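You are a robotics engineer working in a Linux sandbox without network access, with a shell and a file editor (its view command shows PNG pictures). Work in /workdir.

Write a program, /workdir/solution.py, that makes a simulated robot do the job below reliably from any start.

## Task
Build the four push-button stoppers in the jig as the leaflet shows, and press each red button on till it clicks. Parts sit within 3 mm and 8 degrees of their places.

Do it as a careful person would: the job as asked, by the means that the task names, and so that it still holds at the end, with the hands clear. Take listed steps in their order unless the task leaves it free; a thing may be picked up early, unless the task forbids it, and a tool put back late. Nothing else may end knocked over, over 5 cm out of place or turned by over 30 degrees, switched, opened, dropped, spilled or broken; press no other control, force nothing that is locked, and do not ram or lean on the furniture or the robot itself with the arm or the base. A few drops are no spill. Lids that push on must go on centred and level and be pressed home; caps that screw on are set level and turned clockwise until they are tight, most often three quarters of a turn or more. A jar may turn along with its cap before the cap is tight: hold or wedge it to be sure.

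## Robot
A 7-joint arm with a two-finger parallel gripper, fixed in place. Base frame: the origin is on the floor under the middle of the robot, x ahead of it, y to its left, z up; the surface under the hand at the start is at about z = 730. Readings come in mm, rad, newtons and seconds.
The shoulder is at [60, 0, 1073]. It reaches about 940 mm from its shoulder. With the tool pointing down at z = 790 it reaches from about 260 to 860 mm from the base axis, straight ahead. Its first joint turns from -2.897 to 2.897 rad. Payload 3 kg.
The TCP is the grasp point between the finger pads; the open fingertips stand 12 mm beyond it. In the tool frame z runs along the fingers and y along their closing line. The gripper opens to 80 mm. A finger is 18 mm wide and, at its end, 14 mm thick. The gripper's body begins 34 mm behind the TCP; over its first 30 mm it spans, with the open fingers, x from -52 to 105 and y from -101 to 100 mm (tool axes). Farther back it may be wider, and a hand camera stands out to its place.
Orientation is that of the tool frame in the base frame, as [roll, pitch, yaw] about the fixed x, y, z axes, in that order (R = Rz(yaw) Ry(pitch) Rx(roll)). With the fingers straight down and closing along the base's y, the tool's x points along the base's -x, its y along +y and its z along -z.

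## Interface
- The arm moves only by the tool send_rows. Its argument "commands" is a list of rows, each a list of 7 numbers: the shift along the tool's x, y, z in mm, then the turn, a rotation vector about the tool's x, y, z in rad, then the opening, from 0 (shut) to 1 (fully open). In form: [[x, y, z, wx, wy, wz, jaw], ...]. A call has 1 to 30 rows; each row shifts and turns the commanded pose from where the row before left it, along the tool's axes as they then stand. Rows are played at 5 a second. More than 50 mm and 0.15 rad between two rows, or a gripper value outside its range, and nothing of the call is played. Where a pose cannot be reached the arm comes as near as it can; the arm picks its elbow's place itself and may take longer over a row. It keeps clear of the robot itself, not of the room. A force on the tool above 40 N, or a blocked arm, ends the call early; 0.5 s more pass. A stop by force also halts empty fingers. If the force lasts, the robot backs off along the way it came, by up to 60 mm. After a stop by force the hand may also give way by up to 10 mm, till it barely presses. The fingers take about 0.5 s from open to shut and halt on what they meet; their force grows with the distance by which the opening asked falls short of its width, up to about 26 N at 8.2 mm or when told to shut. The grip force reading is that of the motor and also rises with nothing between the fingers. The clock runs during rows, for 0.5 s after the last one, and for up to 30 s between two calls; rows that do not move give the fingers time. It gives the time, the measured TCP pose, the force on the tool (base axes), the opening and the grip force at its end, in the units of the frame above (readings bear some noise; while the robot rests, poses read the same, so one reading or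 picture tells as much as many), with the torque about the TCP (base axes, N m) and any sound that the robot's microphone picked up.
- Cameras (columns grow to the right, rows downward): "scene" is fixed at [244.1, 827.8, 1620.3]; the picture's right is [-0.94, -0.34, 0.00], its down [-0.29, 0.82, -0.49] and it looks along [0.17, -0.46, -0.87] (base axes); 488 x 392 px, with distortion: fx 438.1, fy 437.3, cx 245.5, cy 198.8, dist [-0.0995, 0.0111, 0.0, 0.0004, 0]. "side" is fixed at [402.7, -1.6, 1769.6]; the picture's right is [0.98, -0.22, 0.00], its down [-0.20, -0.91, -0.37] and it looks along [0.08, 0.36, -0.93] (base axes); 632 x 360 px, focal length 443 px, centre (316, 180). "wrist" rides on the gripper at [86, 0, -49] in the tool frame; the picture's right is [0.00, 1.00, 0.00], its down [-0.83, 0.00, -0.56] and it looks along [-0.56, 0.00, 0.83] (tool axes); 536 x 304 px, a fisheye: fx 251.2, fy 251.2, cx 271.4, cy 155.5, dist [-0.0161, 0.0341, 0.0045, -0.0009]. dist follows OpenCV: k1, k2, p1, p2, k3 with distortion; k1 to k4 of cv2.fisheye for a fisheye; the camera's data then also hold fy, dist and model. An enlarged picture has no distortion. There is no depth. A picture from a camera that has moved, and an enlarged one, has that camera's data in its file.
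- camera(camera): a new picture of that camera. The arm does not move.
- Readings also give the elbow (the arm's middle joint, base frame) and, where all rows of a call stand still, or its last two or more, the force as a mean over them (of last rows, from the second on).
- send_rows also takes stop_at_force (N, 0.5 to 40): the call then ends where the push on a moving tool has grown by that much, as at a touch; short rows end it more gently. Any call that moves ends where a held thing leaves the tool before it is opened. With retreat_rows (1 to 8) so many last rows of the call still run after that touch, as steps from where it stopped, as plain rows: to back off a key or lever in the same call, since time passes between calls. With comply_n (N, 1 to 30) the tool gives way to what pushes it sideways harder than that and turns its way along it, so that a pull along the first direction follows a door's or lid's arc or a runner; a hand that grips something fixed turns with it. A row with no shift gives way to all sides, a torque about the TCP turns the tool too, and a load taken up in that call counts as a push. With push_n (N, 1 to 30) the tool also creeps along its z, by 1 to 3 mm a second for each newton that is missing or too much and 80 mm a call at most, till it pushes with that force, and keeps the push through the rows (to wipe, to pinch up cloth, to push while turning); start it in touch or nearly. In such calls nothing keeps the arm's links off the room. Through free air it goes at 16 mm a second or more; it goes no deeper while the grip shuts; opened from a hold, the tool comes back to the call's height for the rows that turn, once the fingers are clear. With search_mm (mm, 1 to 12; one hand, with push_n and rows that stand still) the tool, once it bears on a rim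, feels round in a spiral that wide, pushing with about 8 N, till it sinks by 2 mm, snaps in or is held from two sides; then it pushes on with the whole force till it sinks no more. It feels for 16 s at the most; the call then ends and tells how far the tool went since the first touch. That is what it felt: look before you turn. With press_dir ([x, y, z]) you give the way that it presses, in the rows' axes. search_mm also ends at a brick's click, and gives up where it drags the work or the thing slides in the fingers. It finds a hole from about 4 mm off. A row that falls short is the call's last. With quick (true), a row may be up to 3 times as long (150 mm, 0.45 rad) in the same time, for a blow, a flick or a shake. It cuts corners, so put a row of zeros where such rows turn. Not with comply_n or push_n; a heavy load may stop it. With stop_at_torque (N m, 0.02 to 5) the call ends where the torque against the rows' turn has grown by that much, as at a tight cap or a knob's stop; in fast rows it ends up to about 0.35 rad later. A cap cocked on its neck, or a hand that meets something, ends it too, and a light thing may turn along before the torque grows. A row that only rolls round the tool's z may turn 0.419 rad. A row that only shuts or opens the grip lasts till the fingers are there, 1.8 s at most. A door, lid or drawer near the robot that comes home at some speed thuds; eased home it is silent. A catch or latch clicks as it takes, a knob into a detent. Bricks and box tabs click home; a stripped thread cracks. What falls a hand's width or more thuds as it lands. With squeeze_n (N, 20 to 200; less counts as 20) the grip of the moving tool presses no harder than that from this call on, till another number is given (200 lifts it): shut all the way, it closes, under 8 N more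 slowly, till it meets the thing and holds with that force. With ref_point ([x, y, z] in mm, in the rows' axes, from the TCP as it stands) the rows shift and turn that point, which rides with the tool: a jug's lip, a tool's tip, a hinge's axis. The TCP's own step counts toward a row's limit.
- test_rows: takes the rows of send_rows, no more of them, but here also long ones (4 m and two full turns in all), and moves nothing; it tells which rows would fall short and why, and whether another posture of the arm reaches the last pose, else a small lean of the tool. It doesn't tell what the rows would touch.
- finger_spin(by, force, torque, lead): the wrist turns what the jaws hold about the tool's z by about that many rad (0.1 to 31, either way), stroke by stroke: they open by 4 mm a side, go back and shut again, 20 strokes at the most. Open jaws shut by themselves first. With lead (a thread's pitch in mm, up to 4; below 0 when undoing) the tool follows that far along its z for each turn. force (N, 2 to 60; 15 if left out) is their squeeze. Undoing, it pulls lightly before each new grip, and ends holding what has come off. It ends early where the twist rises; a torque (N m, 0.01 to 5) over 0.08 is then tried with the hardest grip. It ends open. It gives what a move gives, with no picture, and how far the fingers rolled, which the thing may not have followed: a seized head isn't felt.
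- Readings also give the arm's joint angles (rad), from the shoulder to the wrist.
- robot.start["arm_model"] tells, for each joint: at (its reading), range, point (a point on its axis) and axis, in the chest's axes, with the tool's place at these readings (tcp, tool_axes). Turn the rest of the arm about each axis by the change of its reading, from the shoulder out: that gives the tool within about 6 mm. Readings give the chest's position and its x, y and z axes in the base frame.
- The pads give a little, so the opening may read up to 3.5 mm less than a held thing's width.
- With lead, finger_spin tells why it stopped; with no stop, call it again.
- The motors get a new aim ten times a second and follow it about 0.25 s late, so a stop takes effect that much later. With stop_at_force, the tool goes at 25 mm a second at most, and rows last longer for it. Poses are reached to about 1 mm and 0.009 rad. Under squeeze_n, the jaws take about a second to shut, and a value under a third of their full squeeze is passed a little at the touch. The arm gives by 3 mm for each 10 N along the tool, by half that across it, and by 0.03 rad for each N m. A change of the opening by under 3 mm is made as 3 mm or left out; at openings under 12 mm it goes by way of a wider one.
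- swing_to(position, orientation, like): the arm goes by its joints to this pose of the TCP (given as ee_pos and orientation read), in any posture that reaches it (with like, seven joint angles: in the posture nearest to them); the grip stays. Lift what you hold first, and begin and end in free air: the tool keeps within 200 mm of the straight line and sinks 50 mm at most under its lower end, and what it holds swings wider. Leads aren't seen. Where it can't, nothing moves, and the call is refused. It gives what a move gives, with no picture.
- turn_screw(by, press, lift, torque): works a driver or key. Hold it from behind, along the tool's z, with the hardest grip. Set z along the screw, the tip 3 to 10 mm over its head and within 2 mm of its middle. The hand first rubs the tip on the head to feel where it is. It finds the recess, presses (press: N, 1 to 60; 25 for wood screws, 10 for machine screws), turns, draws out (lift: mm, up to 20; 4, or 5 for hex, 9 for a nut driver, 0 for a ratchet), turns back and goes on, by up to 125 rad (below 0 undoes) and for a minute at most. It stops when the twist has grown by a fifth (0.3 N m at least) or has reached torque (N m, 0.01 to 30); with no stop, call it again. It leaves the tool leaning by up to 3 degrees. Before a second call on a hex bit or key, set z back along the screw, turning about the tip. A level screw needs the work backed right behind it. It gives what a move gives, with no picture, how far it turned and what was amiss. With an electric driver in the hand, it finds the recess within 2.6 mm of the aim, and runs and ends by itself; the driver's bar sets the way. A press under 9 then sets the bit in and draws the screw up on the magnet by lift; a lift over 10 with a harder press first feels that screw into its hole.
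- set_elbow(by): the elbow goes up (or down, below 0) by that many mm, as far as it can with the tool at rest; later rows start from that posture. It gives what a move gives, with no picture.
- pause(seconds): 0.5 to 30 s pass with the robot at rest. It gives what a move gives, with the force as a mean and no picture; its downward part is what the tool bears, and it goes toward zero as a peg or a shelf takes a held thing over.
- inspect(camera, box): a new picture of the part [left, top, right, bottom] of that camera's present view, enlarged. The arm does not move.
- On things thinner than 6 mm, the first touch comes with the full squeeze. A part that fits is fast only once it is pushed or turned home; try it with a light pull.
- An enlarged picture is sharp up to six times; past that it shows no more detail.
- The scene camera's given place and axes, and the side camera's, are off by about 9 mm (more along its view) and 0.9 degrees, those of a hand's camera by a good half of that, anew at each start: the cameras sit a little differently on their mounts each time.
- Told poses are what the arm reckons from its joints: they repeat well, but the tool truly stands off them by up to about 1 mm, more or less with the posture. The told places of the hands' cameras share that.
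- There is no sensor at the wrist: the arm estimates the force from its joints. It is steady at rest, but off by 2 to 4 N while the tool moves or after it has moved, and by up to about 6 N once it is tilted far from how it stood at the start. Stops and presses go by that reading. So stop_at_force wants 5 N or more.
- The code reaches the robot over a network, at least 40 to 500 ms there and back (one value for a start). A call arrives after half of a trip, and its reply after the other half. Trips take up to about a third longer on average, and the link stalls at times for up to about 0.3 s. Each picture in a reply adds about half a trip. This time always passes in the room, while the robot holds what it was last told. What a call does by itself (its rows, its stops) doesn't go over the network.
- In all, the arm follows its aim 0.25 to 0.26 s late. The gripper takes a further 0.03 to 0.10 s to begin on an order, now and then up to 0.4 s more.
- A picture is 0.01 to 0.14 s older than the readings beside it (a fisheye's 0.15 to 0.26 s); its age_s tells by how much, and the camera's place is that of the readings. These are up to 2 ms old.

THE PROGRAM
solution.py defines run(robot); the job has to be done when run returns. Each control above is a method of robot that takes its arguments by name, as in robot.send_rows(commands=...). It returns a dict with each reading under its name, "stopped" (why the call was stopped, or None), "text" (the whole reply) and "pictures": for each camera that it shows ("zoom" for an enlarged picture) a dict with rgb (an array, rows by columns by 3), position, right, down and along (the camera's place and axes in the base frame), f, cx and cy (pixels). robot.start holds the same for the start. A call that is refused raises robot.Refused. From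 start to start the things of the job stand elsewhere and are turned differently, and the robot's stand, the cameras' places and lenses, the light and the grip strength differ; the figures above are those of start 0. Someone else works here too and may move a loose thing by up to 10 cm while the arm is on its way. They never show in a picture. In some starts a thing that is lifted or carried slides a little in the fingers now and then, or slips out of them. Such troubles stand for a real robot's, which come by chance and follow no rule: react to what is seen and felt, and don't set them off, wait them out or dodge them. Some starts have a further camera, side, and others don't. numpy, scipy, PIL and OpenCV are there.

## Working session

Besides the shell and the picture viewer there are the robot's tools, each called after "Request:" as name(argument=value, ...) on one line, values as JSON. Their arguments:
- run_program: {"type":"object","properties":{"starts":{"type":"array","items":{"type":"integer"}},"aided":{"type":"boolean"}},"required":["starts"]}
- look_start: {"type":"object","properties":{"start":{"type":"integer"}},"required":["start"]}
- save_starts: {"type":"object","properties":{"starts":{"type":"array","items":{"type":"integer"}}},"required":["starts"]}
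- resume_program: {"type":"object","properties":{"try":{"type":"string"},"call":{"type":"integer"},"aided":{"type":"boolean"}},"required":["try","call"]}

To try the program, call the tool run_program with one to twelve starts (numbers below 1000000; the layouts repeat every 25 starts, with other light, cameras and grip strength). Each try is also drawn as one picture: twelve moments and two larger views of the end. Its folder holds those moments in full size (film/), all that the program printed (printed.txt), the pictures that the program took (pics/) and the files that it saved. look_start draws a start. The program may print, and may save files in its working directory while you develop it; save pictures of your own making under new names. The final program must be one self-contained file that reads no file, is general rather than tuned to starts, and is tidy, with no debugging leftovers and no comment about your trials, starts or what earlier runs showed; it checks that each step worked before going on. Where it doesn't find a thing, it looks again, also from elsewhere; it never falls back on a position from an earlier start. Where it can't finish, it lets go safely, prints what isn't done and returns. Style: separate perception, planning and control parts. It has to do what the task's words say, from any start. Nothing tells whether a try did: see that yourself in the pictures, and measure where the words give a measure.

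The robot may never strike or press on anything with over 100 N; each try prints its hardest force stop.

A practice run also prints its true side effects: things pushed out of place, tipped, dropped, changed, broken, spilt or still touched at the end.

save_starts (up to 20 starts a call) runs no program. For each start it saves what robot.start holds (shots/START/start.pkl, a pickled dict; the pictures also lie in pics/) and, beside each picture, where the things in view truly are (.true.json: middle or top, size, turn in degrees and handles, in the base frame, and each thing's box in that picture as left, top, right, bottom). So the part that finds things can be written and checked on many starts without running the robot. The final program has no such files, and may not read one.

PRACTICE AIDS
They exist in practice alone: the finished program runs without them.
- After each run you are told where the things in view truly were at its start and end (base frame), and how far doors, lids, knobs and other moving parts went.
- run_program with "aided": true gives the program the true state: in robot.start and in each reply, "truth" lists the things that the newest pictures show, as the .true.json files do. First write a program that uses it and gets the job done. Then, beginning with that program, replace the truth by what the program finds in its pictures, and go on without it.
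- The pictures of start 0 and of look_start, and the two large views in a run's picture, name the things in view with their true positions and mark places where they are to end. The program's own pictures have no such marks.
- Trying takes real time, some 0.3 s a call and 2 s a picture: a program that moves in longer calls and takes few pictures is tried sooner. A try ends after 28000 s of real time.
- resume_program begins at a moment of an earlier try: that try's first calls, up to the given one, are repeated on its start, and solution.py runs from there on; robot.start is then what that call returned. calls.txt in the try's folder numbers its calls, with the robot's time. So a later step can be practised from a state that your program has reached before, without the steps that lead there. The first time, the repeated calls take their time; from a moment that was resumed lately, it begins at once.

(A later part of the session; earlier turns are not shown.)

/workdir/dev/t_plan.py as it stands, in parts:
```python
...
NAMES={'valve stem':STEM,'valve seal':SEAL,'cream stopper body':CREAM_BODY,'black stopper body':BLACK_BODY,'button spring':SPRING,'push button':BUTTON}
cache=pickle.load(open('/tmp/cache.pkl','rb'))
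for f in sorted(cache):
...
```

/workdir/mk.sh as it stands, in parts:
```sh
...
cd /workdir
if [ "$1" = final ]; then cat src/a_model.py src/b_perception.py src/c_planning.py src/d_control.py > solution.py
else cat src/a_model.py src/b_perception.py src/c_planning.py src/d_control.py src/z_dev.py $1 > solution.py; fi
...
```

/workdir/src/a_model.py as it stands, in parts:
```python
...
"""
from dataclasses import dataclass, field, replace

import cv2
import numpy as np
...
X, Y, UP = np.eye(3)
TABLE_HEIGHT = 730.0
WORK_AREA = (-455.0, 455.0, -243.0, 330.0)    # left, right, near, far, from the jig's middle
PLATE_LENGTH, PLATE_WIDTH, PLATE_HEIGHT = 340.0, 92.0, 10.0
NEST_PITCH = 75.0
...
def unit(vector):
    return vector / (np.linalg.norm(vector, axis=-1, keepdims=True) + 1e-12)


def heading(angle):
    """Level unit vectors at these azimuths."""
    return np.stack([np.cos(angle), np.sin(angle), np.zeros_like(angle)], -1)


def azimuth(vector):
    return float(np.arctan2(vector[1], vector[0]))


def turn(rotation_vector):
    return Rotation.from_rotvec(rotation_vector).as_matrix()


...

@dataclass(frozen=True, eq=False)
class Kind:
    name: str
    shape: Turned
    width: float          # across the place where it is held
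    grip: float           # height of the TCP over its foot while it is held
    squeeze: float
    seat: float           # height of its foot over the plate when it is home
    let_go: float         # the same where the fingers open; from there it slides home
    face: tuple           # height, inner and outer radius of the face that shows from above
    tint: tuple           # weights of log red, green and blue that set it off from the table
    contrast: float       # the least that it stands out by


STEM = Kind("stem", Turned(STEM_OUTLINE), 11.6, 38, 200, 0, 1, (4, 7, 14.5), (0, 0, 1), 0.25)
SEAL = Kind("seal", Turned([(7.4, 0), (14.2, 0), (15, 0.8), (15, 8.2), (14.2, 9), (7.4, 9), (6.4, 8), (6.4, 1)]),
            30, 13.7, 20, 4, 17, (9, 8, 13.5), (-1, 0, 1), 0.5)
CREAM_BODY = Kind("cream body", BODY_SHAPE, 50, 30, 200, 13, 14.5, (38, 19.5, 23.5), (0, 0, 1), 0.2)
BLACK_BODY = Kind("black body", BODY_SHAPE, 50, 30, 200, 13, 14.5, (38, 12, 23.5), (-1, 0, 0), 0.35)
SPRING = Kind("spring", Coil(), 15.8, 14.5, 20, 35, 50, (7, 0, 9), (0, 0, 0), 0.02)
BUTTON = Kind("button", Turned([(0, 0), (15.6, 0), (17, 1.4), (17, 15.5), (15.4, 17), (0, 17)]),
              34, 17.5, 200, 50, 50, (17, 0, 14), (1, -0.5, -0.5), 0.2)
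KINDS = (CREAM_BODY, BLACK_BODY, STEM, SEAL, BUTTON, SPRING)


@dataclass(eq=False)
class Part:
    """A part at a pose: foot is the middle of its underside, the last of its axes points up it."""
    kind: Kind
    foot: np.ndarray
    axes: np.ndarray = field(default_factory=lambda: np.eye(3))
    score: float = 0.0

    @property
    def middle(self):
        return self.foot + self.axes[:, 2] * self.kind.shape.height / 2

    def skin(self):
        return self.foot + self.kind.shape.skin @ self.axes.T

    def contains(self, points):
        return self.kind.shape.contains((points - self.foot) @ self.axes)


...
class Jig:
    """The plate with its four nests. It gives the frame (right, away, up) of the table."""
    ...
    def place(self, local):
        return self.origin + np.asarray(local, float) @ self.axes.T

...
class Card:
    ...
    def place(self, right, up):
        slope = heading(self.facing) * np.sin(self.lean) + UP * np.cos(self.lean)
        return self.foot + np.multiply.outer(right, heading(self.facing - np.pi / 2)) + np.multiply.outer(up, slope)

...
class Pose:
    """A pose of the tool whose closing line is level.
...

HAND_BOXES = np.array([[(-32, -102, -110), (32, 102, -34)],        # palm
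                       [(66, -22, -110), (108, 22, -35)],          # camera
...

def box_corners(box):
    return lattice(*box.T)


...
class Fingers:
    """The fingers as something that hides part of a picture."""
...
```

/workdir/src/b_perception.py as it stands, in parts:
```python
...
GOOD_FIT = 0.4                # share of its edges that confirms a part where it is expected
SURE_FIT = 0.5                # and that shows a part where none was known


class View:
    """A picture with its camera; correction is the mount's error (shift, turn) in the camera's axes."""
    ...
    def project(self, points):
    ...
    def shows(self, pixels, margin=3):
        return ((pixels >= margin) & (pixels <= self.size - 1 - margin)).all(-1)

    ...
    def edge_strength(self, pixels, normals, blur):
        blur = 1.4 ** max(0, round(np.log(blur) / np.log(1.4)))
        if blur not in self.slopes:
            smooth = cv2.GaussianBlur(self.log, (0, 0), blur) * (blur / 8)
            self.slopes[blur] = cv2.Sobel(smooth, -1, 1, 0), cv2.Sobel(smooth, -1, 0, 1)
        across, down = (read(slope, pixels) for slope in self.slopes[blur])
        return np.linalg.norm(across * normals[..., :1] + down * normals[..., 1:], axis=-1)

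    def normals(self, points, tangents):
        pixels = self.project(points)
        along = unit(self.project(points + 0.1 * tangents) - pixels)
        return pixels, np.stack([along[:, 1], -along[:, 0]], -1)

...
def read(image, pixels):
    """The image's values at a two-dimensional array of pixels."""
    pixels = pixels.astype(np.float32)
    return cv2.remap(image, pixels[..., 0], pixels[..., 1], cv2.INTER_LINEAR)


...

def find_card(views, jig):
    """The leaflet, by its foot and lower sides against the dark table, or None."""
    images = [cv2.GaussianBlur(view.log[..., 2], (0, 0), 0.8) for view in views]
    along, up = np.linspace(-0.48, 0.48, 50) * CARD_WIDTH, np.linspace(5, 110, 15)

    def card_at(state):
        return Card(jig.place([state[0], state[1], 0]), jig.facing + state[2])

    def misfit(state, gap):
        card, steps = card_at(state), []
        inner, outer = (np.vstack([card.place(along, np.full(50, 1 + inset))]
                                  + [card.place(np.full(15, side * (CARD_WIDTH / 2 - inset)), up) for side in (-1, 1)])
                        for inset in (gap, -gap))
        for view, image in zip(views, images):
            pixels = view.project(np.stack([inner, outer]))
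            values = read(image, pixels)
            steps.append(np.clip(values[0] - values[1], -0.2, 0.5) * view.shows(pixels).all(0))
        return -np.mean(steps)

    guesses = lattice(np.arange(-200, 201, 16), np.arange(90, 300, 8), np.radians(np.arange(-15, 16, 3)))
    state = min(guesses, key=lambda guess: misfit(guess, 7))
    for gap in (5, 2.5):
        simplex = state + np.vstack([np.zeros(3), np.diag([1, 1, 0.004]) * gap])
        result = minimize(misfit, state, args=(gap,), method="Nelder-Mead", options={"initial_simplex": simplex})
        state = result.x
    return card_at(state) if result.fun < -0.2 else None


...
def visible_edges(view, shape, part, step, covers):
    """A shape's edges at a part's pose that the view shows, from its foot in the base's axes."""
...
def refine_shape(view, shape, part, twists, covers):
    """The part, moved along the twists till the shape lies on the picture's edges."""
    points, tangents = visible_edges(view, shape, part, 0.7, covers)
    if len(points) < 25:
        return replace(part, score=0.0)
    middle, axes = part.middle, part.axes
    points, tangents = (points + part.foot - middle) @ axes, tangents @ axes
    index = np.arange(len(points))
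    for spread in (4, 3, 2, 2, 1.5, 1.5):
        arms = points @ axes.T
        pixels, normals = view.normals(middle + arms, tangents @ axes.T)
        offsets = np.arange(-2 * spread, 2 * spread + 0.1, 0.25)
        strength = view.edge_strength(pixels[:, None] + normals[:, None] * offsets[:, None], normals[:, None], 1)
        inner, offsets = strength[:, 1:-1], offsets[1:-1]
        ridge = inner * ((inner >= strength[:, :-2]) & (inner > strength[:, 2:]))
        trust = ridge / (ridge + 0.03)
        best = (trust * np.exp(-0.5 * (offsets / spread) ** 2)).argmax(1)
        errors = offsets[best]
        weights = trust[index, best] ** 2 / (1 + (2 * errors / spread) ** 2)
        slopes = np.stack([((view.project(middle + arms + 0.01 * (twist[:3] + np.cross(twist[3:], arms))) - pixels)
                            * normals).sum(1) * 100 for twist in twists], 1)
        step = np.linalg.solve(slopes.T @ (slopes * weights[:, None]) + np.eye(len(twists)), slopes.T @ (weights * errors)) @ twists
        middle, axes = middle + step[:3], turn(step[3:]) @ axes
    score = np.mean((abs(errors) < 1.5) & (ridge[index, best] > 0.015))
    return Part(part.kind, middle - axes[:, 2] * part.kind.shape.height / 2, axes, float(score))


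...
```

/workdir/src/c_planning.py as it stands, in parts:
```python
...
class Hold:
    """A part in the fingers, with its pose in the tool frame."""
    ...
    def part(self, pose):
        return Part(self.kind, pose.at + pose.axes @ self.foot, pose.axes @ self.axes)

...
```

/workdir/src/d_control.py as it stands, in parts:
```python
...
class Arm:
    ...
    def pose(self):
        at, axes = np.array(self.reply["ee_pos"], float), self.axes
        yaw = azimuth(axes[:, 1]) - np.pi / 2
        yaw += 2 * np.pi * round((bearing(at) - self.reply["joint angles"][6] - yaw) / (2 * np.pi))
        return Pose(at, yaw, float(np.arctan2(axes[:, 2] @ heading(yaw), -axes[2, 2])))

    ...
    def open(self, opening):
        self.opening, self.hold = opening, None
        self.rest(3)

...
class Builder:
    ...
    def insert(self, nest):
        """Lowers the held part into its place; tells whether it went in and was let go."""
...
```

Request:
run_program(starts=[6])

```text
start 6: the program ran to its end; ended at 209 s after 86 calls; force stops 0; side effects: none; picture: runs/013_start6/film.png
truly, at the start (base frame, mm): valve stem middle [191.0, 483.0, 758.0], turned -173.0 degrees; valve seal middle [327.0, 381.0, 734.0], turned 12.0 degrees; cream stopper body middle [552.0, 115.0, 749.0], turned 0.0 degrees; button spring middle [425.0, 275.0, 737.0], turned 115.0 degrees; valve stem middle [299.0, 612.0, 758.0], turned -167.0 degrees; valve seal middle [482.0, 224.0, 734.0], turned 45.0 degrees; black stopper body middle [893.0, 89.0, 749.0], turned -9.0 degrees; button spring middle [554.0, -5.0, 737.0], turned 48.0 degrees; valve stem middle [306.0, 533.0, 758.0], turned 45.0 degrees; valve seal middle [271.0, 414.0, 734.0], turned 42.0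 degrees; black stopper body middle [857.0, 199.0, 749.0], turned -73.0 degrees; button spring middle [699.0, 208.0, 737.0], turned -103.0 degrees; valve stem middle [582.0, 401.0, 758.0], turned -12.0 degrees; valve seal middle [349.0, 267.0, 734.0], turned -174.0 degrees; cream stopper body middle [631.0, 355.0, 749.0], turned -144.0 degrees; button spring middle [674.0, 315.0, 737.0], turned -32.0 degrees
truly, at the end (base frame, mm): valve stem middle [191.0, 483.0, 758.0], turned -173.0 degrees; valve seal middle [327.0, 381.0, 734.0], turned 12.0 degrees; cream stopper body middle [552.0, 115.0, 749.0], turned 0.0 degrees; button spring middle [425.0, 275.0, 737.0], turned 115.0 degrees; valve stem middle [299.0, 612.0, 758.0], turned -167.0 degrees; valve seal middle [482.0, 224.0, 734.0], turned 45.0 degrees; black stopper body middle [893.0, 89.0, 749.0], turned -9.0 degrees; button spring middle [554.0, -5.0, 737.0], turned 48.0 degrees; valve stem middle [306.0, 533.0, 758.0], turned 45.0 degrees; valve seal middle [271.0, 414.0, 734.0], turned 42.0 degrees; black stopper body middle [857.0, 199.0, 749.0], turned -73.0 degrees; button spring middle [699.0, 208.0, 737.0], turned -103.0 degrees; valve stem middle [582.0, 401.0, 758.0], turned -12.0 degrees; valve seal middle [349.0, 267.0, 734.0], turned -174.0 degrees; cream stopper body middle [631.0, 355.0, 749.0], turned -144.0 degrees; button spring middle [674.0, 315.0, 737.0], turned -32.0 degrees
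0 0 model 102.0 u 367.6 sum 469.6 F -0.9 T [ 0.05 -0.04  0.  ] stopped [-0.1 -0. ] [0.178, 0.545, -0.159, 1.705, 0.101, 0.899, -0.803] [292.0, 29.0, 1300.8]
-45 0 model 94.8 u 385.4 sum 480.1 F -1.1 T [ 0.08 -0.25  0.09] stopped [-45.   -0.1] [0.241, 0.593, -0.26, 1.641, 0.175, 0.932, -0.077] [301.1, 37.0, 1290.1]
-90 0 model 55.0 u 415.9 sum 470.9 F -1.3 T [-0.18 -0.2  -0.19] stopped [-90.1   0. ] [0.269, 0.672, -0.351, 1.529, 0.262, 0.984, 0.63] [315.8, 41.0, 1272.2]
-90 10 model 46.7 u 424.5 sum 471.2 F 0.1 T [-0.23  0.    0.02] stopped [-90.1   9.9] [0.326, 0.641, -0.386, 1.634, 0.143, 0.789, 0.723] [307.0, 51.1, 1281.2]
-90 20 model 37.0 u 434.7 sum 471.7 F 0.4 T [-0.49  0.08  0.09] stopped [-90.1  20.2] [0.387, 0.634, -0.438, 1.717, -0.012, 0.595, 0.857] [302.0, 61.0, 1282.9]
-90 30 model 26.1 u 445.7 sum 471.8 F 0.3 T [-0.39  0.43  0.1 ] stopped [-90.1  30.2] [0.461, 0.658, -0.525, 1.77, -0.199, 0.438, 1.044] [302.2, 74.0, 1279.9]
-90 38 model 16.9 u 453.3 sum 470.2 F 0.8 T [-0.18  0.55 -0.19] stopped [-89.9  37.9] [0.543, 0.7, -0.632, 1.789, -0.358, 0.342, 1.218] [303.1, 90.1, 1272.0]
-70 30 model 45.0 u 441.3 sum 486.3 F -1.1 T [-0.21  0.17  0.1 ] stopped [-70.3  30.4] [0.258, 0.579, -0.318, 1.866, -0.244, 0.248, 0.698] [297.1, 36.0, 1295.1]
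-50 30 model 73.8 u 411.8 sum 485.6 F -1.8 T [-0.32  0.09 -0.05] stopped [-50.4  30. ] [-0.019, 0.504, -0.009, 1.979, -0.234, 0.14, 0.297] [285.1, -5.0, 1309.9]
90 0 model 108.0 u 358.7 sum 466.7 F -3.8 T [ 0.22  0.35 -0.04] stopped [90.1  0.1] [-0.602, 0.686, 0.773, 1.703, -0.559, 0.991, -1.977] [295.0, -91.9, 1280.0]
90 -30 model 76.0 u 408.3 sum 484.3 F 0.6 T [ 0.18 -0.36  0.01] stopped [ 90.1 -30.1] [-0.405, 0.586, 0.503, 1.803, -1.1, 0.707, -1.545] [292.0, -56.1, 1296.0]
90 -45 model 51.6 u 437.0 sum 488.6 F -1.6 T [ 0.35 -0.04  0.08] stopped [ 89.8 -46.1] [-0.304, 0.604, 0.386, 1.777, -1.489, 0.716, -1.211] [301.1, -42.8, 1290.0]
90 -55 model 33.3 u 452.7 sum 486.0 F -0.5 T [ 0.25 -0.52  0.14] stopped [ 89.9 -55. ] [-0.251, 0.627, 0.337, 1.756, -1.688, 0.775, -1.051] [307.1, -34.8, 1283.0]
110 -45 model 56.0 u 433.3 sum 489.3 F -0.1 T [ 0.15 -0.14  0.07] stopped [110.  -45.1] [-0.363, 0.581, 0.344, 1.822, -1.642, 0.391, -1.367] [292.8, -58.9, 1295.1]
130 -45 model 64.5 u 420.7 sum 485.2 F -1.7 T [0.   0.01 0.1 ] stopped [129.5 -45.1] [-0.374, 0.599, 0.272, 1.791, -1.829, 0.079, -1.457] [294.9, -67.9, 1289.0]
```

```bash
cd /workdir; cat > dev/fk.py <<'E'
import pickle,numpy as np
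from scipy.spatial.transform import Rotation as Rot
am=pickle.load(open('/workdir/shots/0/start.pkl','rb'))['arm_model']
def fk(q):
    R=np.eye(3); t=np.array([0,0,1073.]); P=[];A=[]
    for p,a,q0,qq in zip(am['point'],am['axis'],am['at'],q):
        p=R@p+t; a=R@a; P.append(p);A.append(a); M=Rot.from_rotvec(a/np.linalg.norm(a)*(qq-q0)).as_matrix(); R=M@R; t=M@(t-p)+p
    return np.array(P),np.array(A),R@am['tcp']+t,R@np.array(am['tool_axes']).T
E
cat > /tmp/a.py <<'E'
import sys,re; sys.path.insert(0,'dev'); from fk import *
exec(open('src/a_model.py').read())
S=np.array([60,0,1073.])
def model(at,z,lim):
    F=at-207*z; W=F
    for _ in range(4):
        D=np.linalg.norm(W-S)
        if _==0: D-=80
        dip=np.arcsin((S[2]-W[2])/np.linalg.norm(W-S))+np.arccos(np.clip((D*D+392.8**2-326.6**2)/(2*D*392.8),-1,1))+0.212
        h=heading(azimuth(W-S)); d=min(dip,lim); f0=h*np.cos(d)-UP*np.sin(d)
        a=unit(np.cross(f0,z)); n=np.cross(a,z); W=F+88*n
    return W,a,h*np.cos(dip)-UP*np.sin(dip),np.degrees(dip)
for l in open('runs/013_start6/printed.txt'):
    m=re.findall(r'\[([^\]]*,[^\]]*)\]',l)
    if not m: continue
    q=eval(m[0]); P,A,at,R=fk(q)
    print(l[:8],'W',P[5].round(),'a',A[5].round(2),'f',A[4].round(2),end=' | ')
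    for lim in (0.45,0.7):
        W,a,f,dip=model(at,R[:,2],lim); print((W-P[5]).round(),(a-A[5]).round(2),round(dip),end=' ')
    print()
E
python3 /tmp/a.py; ls runs/013_start6/pics | tail -12
```

```text
0 0 mode W [ 644.   29. 1127.] a [ 0.02  1.   -0.  ] f [ 0.78 -0.02 -0.62] | [-0. -6. -0.] [-0.06 -0.   -0.  ] 39 [-0. -6. -0.] [-0.06 -0.   -0.  ] 39 
-45 0 mo W [ 657.   22. 1126.] a [ 0.08  1.   -0.  ] f [ 0.8  -0.07 -0.6 ] | [-0. -9. -0.] [-0.1  0.   0. ] 37 [-0. -9. -0.] [-0.11  0.    0.  ] 37 
-90 0 mo W [ 679.    6. 1127.] a [0.16 0.99 0.  ] f [ 0.82 -0.13 -0.55] | [ -1. -13.  -0.] [-0.14  0.01 -0.  ] 35 [ -1. -13.  -0.] [-0.14  0.01 -0.  ] 35 
-90 10 m W [ 660.   16. 1112.] a [ 0.08  0.99 -0.11] f [ 0.79 -0.13 -0.6 ] | [ -0. -13.   2.] [-0.15 -0.   -0.02] 38 [  0. -16.   2.] [-0.18 -0.01 -0.02] 38 
-90 20 m W [ 644.   21. 1094.] a [-0.03  0.97 -0.26] f [ 0.75 -0.15 -0.65] | [  1. -11.   3.] [-0.12 -0.02 -0.03] 42 [  3. -20.   6.] [-0.23 -0.05 -0.05] 41 
-90 30 m W [ 633.   19. 1075.] a [-0.17  0.89 -0.43] f [ 0.71 -0.2  -0.68] | [ 1. -6.  3.] [-0.07 -0.03 -0.02] 45 [  7. -20.  11.] [-0.24 -0.11 -0.05] 43 
-90 38 m W [ 629.   16. 1066.] a [-0.28  0.77 -0.58] f [ 0.69 -0.25 -0.67] | [ 1. -2.  1.] [-0.02 -0.01 -0.  ] 46 [ 10. -18.  15.] [-0.23 -0.17 -0.04] 44 
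-70 30 m W [ 612.   -8. 1064.] a [-0.17  0.93 -0.32] f [ 0.66 -0.14 -0.74] | [-0.  3. -1.] [0.03 0.01 0.01] 49 [  3. -10.   4.] [-0.11 -0.05 -0.05] 48 
-50 30 m W [ 585.  -14. 1057.] a [-0.16  0.98 -0.15] f [ 0.61 -0.02 -0.79] | [-1. 12. -1.] [0.12 0.02 0.07] 53 [-1.  9. -1.] [0.09 0.02 0.05] 53 
90 0 mod W [ 645.   -0. 1127.] a [-0.37  0.93 -0.  ] f [ 0.78  0.31 -0.55] | [-6. 28. -0.] [ 0.32  0.07 -0.  ] 39 [-6. 28. -0.] [ 0.32  0.07 -0.  ] 39 
90 -30 m W [ 626.    7. 1099.] a [-0.63  0.59 -0.5 ] f [ 0.72  0.2  -0.66] | [-18.  28. -19.] [0.35 0.25 0.04] 47 [-12.  14. -11.] [0.19 0.16 0.01] 46 
90 -45 m W [ 632.    8. 1085.] a [-0.7   0.22 -0.68] f [ 0.71  0.16 -0.68] | [-24.  18. -32.] [ 0.33  0.38 -0.03] 50 [-10.   4. -10.] [ 0.1   0.14 -0.03] 47 
90 -55 m W [ 636.   15. 1074.] a [-0.7   0.   -0.71] f [ 0.7   0.16 -0.69] | [-25.   9. -35.] [ 0.29  0.39 -0.11] 51 [-8.  1. -8.] [ 0.06  0.11 -0.05] 47 
110 -45  W [ 620.  -41. 1079.] a [-0.71  0.11 -0.69] f [ 0.7   0.08 -0.71] | [-38.  35. -49.] [0.45 0.67 0.12] 55 [-21.   9. -23.] [ 0.15  0.33 -0.01] 51 
130 -45  W [ 623.  -84. 1073.] a [-0.71 -0.05 -0.7 ] f [ 0.7   0.01 -0.71] | [-61.  75. -68.] [0.66 1.03 0.55] 60 [-59. 103. -69.] [0.89 1.03 0.78] 56 
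022_zoom.json
022_zoom.png
025_zoom.json
025_zoom.png
032_zoom.json
032_zoom.png
061_zoom.json
061_zoom.png
084_zoom.json
084_zoom.png
096_zoom.json
096_zoom.png
```

```bash
cd /workdir; cat > dev/ld.py <<'E'
import sys,pickle,glob,json,time
exec(''.join(open(f'/workdir/src/{n}.py').read() for n in ('a_model','b_perception','c_planning')))
sys.path.insert(0,'/workdir/dev'); from mont import mont
KN={k.name:k for k in KINDS}
def views(run):
    out={}
    for r in pickle.load(open(f'/workdir/runs/{run}/views.pkl','rb')):
        rgb=cv2.imread(f"/workdir/runs/{run}/v/{r['n']:03d}_{r['why']}.png")[...,::-1]
        p,A=r['told']; r['pic']=dict(rgb=rgb,f=r['focal'][0],fy=r['focal'][1],cx=r['centre'][0]+.5,cy=r['centre'][1]+.5,position=p,right=A[:,0],down=A[:,1],along=A[:,2]); out[r['n']]=r
    return out
def view_of(r): return View(r['pic'],r['corr'])
def draw(v,parts,name,covers=(),shapes=None):
    im=cv2.resize(v.rgb[...,::-1].copy(),None,fx=2,fy=2,interpolation=cv2.INTER_CUBIC)
    for i,p in enumerate(parts):
        sh=(shapes[i] if shapes else p.kind.shape).variants[0]
        pts,_=visible_edges(v,sh,p,0.7,covers)
        for u in (v.project(pts+p.foot)+.5)*2-.5: cv2.circle(im,tuple(int(round(x)) for x in u),1,[(0,255,255),(0,0,255),(0,255,0)][i%3],-1)
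    cv2.imwrite(name,im)
E
cat > /tmp/a.py <<'E'
exec(open('dev/ld.py').read())
V=views('012_start0')
for n in (129,144,159,176,204):
    r=V[n]; v=view_of(r); pose=Pose(**r['pose']); h=Hold(KN[r['hold'][0]],*r['hold'][1:]); e=h.part(pose); F=Fingers(pose,r['width'])
    pts,tg=visible_edges(v,SEAL.shape,e,0.7,[F]); A=pose.axes; L=(pts+e.foot-e.middle)@A; T=tg@A
    def sc(x,blur):
        M=turn(x[5]*Y*0.03)@np.diag([1+x[3]/30,1+x[4]/30,1+x[6]/30])
        px,nm=v.normals(e.middle+(L@M.T+x[:3])@A.T,T@M.T@A.T); s=v.edge_strength(px[None],nm[None],blur); return -(s/(s+.04)).mean()
    x=np.array([0,0,0,1,-2,0,0.])
    for b in (5,3,2,1.4):
        x=minimize(sc,x,args=(b,),method='Powell').x
    print(n,x.round(2),round(sc(x,1.4),2),round(sc(x*0,1.4),2),h.foot.round(1),r['width'])
E
python3 /tmp/a.py
```

```text
129 [-0.05  0.06  0.01  0.46 -2.02  0.19 -0.11] -0.76 -0.59 [ 0.  -0.5 14. ] 27.0
144 [-2.03 -0.81 -0.02  1.03 -1.2   0.3   0.27] -0.68 -0.27 [ 0.1  0.3 13.9] 27.2
159 [-1.28 -0.48 -0.05  0.97 -1.43  0.25  0.25] -0.7 -0.28 [-0.3 -0.  13.4] 27.0
176 [-0.93 -0.64 -0.02  0.87 -1.53  0.23  0.11] -0.74 -0.32 [-0.   0.  13.7] 27.0
204 [-1.54 -0.71 -0.03  1.03 -1.46  0.2   0.32] -0.75 -0.28 [ 0.1  0.3 13.8] 27.0
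```

```bash
cd /workdir; grep -A2 "> check_hold" runs/012_start0/log.txt | grep fit | cut -c1-150; sed -n 276,340p runs/012_start0/log.txt | cut -c1-190
```

```text
     fit <stem [401.9, 443.8, 757.4] ax s0.78> moved [0.61, -0.03, 0.0] 
     fit <stem [455.3, 390.4, 757.7] ax s0.73> moved [0.39, -0.42, 0.0] 
     fit <stem [506.3, 337.5, 755.8] ax s0.67> moved [-1.45, -0.79, 0.0] 
     fit <stem [561.2, 284.5, 757.1] ax s0.74> moved [0.47, -0.93, 0.0] 
     fit <seal [401.6, 444.5, 804.5] ax s0.52> moved [0.19, -0.24, 0.0] 
     fit <seal [456.8, 392.5, 804.7] ax s0.40> moved [1.74, 0.93, 0.0] 
     fit <seal [456.1, 391.4, 804.2] ax s0.40> moved [0.99, 0.7, 0.0] 
     fit <seal [509.3, 339.4, 805.3] ax s0.47> moved [1.26, 0.03, 0.0] 
     fit <seal [563.4, 285.4, 805.2] ax s0.42> moved [1.66, 0.44, 0.0] 
     fit <cream body [402.1, 445.3, 803.9] ax s0.69> moved [-0.11, 0.1, 0.0] 
     fit <black body [455.4, 390.3, 804.8] ax s0.75> moved [0.79, -0.83, 0.0] 
     > sight [<G <seal [198.1, 480.0, 730.1] ax s0.89> <P [198.1, 480.0, 743.8] y48 l0> o48 r26.1>]
      > look_over [[-343.93, -219.93, -180.33, -56.33]]
       #137 inspect
      < look_over [View, [<seal [198.2, 479.6, 730.1] ax s0.81>]]
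      fit <seal [198.2, 479.6, 730.1] ax s0.81> moved [0.11, -0.45, 0.0] 
     < sight <seal [198.2, 479.6, 730.1] ax s0.81>
     #138 t194.7 n2  [198.4, 479.8, 810.2] F [-1.4, 1.6, 0.6] w 48.0 0.0
     #139 t198.1 n14 {'stop_at_force': 9} [198.6, 479.7, 744.9] F [-1.0, 2.1, 1.8] w 48.0 0.0
     #140 t199.2 n2  [198.5, 479.5, 744.0] F [-1.0, 2.2, 0.9] w 48.0 0.0
     #141 t202.0 n6 {'squeeze_n': 20} [198.1, 479.3, 744.0] F [-1.4, 1.2, 1.0] w 27.2 15.4
     #142 t203.7 n5  [198.3, 479.2, 811.3] F [-0.1, 0.8, 1.0] w 27.2 15.2
    < take True
   > insert [B]
    > travel [<P [455.6, 390.5, 818.0] y45 l0>]
     #143 t207.2 n14  [455.3, 391.5, 818.6] F [-1.6, 1.0, 1.3] w 27.2 15.0
    > check_hold []
     #144 inspect
     fit <seal [456.8, 392.5, 804.7] ax s0.40> moved [1.74, 0.93, 0.0] 
    < check_hold False
    #145 t208.6 n2  [455.7, 390.5, 817.6] F [-1.8, 1.4, 1.7] w 27.2 15.2
    > put_down []
     > travel [<P [401.8, 277.6, 812.0] y40 l0>]
      #146 t211.1 n9  [401.9, 277.1, 812.3] F [-1.2, 1.9, 1.4] w 27.2 15.5
     #147 t212.6 n4  [401.7, 277.6, 763.7] F [-0.3, -0.4, 0.7] w 27.2 15.0
     #148 t215.4 n11 {'stop_at_force': 6} [402.1, 277.5, 744.2] F [-1.0, 1.3, 1.7] w 27.2 15.1
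     #149 t216.9 n3  [402.0, 277.5, 744.2] F [-1.0, 1.3, 1.7] w 44.1 0.1
     #150 t218.1 n3  [401.5, 277.6, 809.9] F [-1.5, 2.3, -1.4] w 44.1 0.1
   < insert False
   > fetch [seal, B]
    > take [<G <seal [401.5, 277.7, 730.1] ax s0.00> <P [401.5, 277.7, 743.8] y43 l0> o48 r25.2>]
     > travel [<P [401.5, 277.7, 810.1] y43 l0>]
      #151 t219.2 n2  [401.7, 277.7, 809.9] F [-1.1, 0.6, -1.6] w 48.2 0.2
     > sight [<G <seal [401.5, 277.7, 730.1] ax s0.00> <P [401.5, 277.7, 743.8] y43 l0> o48 r25.2>]
      > look_over [[-57.00, 67.00, -180.00, -56.00]]
       #152 inspect
      < look_over [View, [<seal [401.8, 277.9, 730.1] ax s0.85>]]
      fit <seal [401.8, 277.9, 730.1] ax s0.85> moved [0.26, 0.19, 0.0] 
     < sight <seal [401.8, 277.9, 730.1] ax s0.85>
     #153 t221.0 n2  [401.6, 277.7, 809.8] F [-0.9, 0.4, -1.6] w 48.2 0.0
     #154 t224.5 n14 {'stop_at_force': 9} [401.8, 277.6, 746.7] F [-1.1, 0.4, 0.4] w 48.2 0.1
     #155 t225.5 n2  [401.6, 277.7, 743.5] F [-0.6, 2.8, -0.2] w 48.2 0.1
     #156 t228.2 n6 {'squeeze_n': 20} [401.6, 277.8, 743.6] F [-0.5, 2.5, -0.1] w 27.0 15.9
     #157 t229.9 n5  [401.5, 277.9, 812.1] F [-0.7, 3.6, 0.7] w 27.0 15.0
    < take True
   > insert [B]
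    > travel [<P [455.1, 390.4, 817.5] y45 l0>]
     #158 t231.9 n7  [455.0, 390.6, 817.6] F [-1.3, 1.3, -1.1] w 27.0 16.1
    > check_hold []
     #159 inspect
     fit <seal [456.1, 391.4, 804.2] ax s0.40> moved [0.99, 0.7, 0.0] 
    < check_hold True
    #160 t233.3 n2  [454.3, 389.0, 812.0] F [-1.1, 1.0, 1.4] w 27.0 15.9
    #161 t234.4 n2  [454.6, 390.6, 813.0] F [-1.1, 1.5, 2.6] w 27.0 15.8
    #162 t235.4 n2  [453.8, 389.6, 812.3] F [0.2, 1.4, 1.8] w 27.0 16.2
    #163 t239.7 n18 {'stop_at_force': 7} [453.9, 389.8, 770.2] F [-0.4, 3.1, 2.5] w 28.8 21.1
    #164 t241.0 n3  [453.9, 389.8, 770.2] F [-0.7, 2.5, 2.0] w 41.9 0.1
    #165 t242.2 n3  [454.4, 389.5, 831.8] F [-2.6, 0.6, 1.9] w 41.9 0.1
   < insert True
   > confirm [B, seal]
    #166 t243.7 n3  [453.2, 389.2, 831.9] F [-2.3, 0.9, 2.4] w 69.9 0.0
    #167 inspect
    fit <seal [454.6, 391.0, 744.1] ax s0.79> moved [-0.69, 0.46, 0.0] 
    fit <stem [454.3, 390.7, 740.1] ax s0.65> moved [-1.0, 0.08, 0.0] tip
   < confirm True
  < add True
```

```bash
cd /workdir; cp -r src /tmp/src_v1; python3 - <<'E'
import re
def sub(f,a,b,n=1):
    s=open(f).read(); assert s.count(a)>=1,(f,a); open(f,'w').write(s.replace(a,b) if n==0 else s.replace(a,b,n))
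A='src/a_model.py'; B='src/b_perception.py'
sub(A,"WORK_AREA = (-455.0, 455.0, -243.0, 330.0)    # left, right, near, far, from the jig's middle\n","")
sub(A,'''@dataclass
class Scene:
    """What is known of the table."""
    jig: Jig
    card: Card
''','''@dataclass
class Table:
    """The table's edges, from the jig's middle; walls holds -1 or 1 for each side that stands against one."""
    left: float
    right: float
    near: float
    far: float
    walls: list

    @property
    def area(self):
        return np.array([self.left + 7, self.right - 7, self.near + 5, self.far])

    def wall_gaps(self, right):
        """How far a place so far right is from each wall."""
        return [self.right - right if side > 0 else right - self.left for side in self.walls]


@dataclass
class Scene:
    """What is known of the workplace."""
    jig: Jig
    table: Table
    card: Card
''')
s=open(A).read(); i=s.index('HAND_BOXES ='); j=s.index('def box_corners')
s=s[:i]+'''HAND_BOXES = np.array([[(-14, -101, -52), (14, 101, -34)], [(-19, -101, -100), (19, 101, -52)],     # palm
                       [(-30, -58, -100), (30, 58, -34)],
                       [(-53, -20, -100), (88, 20, -44)], [(-40, -40, -100), (40, 40, -44)],         # camera mount
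                       [(60, -22, -110), (101, 22, -53)], [(60, -22, -110), (110, 22, -63)],         # camera
                       [(-28, -88, -160), (28, 88, -100)]], float)                                   # flange


'''+s[j:]
s=s.replace('''    contrast: float       # the least that it stands out by
''','''    contrast: float       # the least that it stands out by
    squash: float = 0.0   # share of its width that it loses in the grip
''').replace("(-1, 0, 1), 0.5)","(-1, 0, 1), 0.5, 0.05)")
s=s.replace('''    @property
    def axes(self):
        return turn(self.yaw * UP) @ turn(-self.lean * Y) @ np.diag([-1.0, 1.0, -1.0])
''','''    @cached_property
    def axes(self):
        ahead, sine, cosine = heading(self.yaw), np.sin(self.lean), np.cos(self.lean)
        return np.stack([-ahead * cosine - UP * sine, heading(self.yaw + np.pi / 2), ahead * sine - UP * cosine], 1)
''').replace("from dataclasses import dataclass, field, replace\n","from dataclasses import dataclass, field, replace\nfrom functools import cached_property\n")
open(A,'w').write(s)

sub(B,'''def find_card(views, jig):''','''def find_table(view, jig):
    """The table's edges and the pale walls that it stands against, or None."""
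    image = cv2.GaussianBlur(view.log, (0, 0), 0.6)
    edges, walls = [], []
    for side, outward, along, least in ((-1, -X, np.outer(np.linspace(-200, 20, 40), Y), 260),
                                        (1, X, np.outer(np.linspace(-200, 20, 40), Y), 260),
                                        (0, -Y, np.outer(np.linspace(-380, 380, 40), X), 100)):
        offsets = np.arange(least, least + 400.0)
        pixels = view.project(jig.place(offsets[:, None, None] * outward + along))
        values, shown = read(image, pixels), view.shows(pixels)
        steps = (values[8:] - values[:-8]) * (shown[8:] & shown[:-8])[..., None]
        strength = np.median(np.linalg.norm(steps, axis=-1), axis=1)
        if strength.max() < 0.25:
            return None
        first = np.argmax(strength > 0.25)
        edge = first + strength[first:first + 12].argmax()
        edges.append((offsets[edge] + 4) * outward.sum())
        beyond = values[edge + 10:edge + 40].mean(0) - values[max(edge - 30, 0):edge - 2].mean(0)
        if side and np.median(beyond.min(-1)) > 0.05:
            walls.append(side)
    return Table(*edges, DEPTH_IN_USE, walls)


def find_card(views, jig):''')
sub(B,'''SURE_FIT = 0.5                # and that shows a part where none was known
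''','''SURE_FIT = 0.5                # and that shows a part where none was known
DEPTH_IN_USE = 330.0          # how far behind the jig parts are sought
''')
sub(B,'''    middle, axes = part.middle, part.axes
    points, tangents = (points + part.foot - middle) @ axes, tangents @ axes
    index = np.arange(len(points))
    for spread in (4, 3, 2, 2, 1.5, 1.5):
        arms = points @ axes.T
        pixels, normals = view.normals(middle + arms, tangents @ axes.T)
''','''    middle, axes = part.middle, part.axes
    arms, index = points + part.foot - middle, np.arange(len(points))
    for spread in (4, 3, 2, 2, 1.5, 1.5):
        pixels, normals = view.normals(middle + arms, tangents)
''')
sub(B,'''        middle, axes = middle + step[:3], turn(step[3:]) @ axes
''','''        swing = turn(step[3:])
        middle, axes, arms, tangents = middle + step[:3], swing @ axes, arms @ swing.T, tangents @ swing.T
''')
E
cat > /tmp/a.py <<'E'
exec(open('dev/ld.py').read().replace(",'c_planning'",""))
cache=pickle.load(open('/tmp/cache.pkl','rb'))
for f in sorted(cache):
    L=pickle.load(open(f,'rb')); d,o,fa,cf,cfa=cache[f]; print(f,find_table(View(L[0]['pic'],d),Jig(o,fa)))
p=Pose(np.zeros(3),.7,.3); print(abs(p.axes-turn(p.yaw * UP) @ turn(-p.lean * Y) @ np.diag([-1.0, 1.0, -1.0])).max())
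E
python3 /tmp/a.py; cp /tmp/cache.pkl dev/cache.pkl
```

```text
runs/004_start0/log.pkl None
runs/004_start3/log.pkl None
runs/005_start1/log.pkl Table(left=np.float64(-464.0), right=np.float64(464.0), near=np.float64(-245.0), far=330.0, walls=[1])
runs/005_start10/log.pkl None
runs/005_start2/log.pkl None
runs/005_start4/log.pkl Table(left=np.float64(-465.0), right=np.float64(464.0), near=np.float64(-245.0), far=330.0, walls=[1])
runs/005_start6/log.pkl None
runs/005_start8/log.pkl Table(left=np.float64(-464.0), right=np.float64(464.0), near=np.float64(-249.0), far=330.0, walls=[1])
2.220446049250313e-16
```

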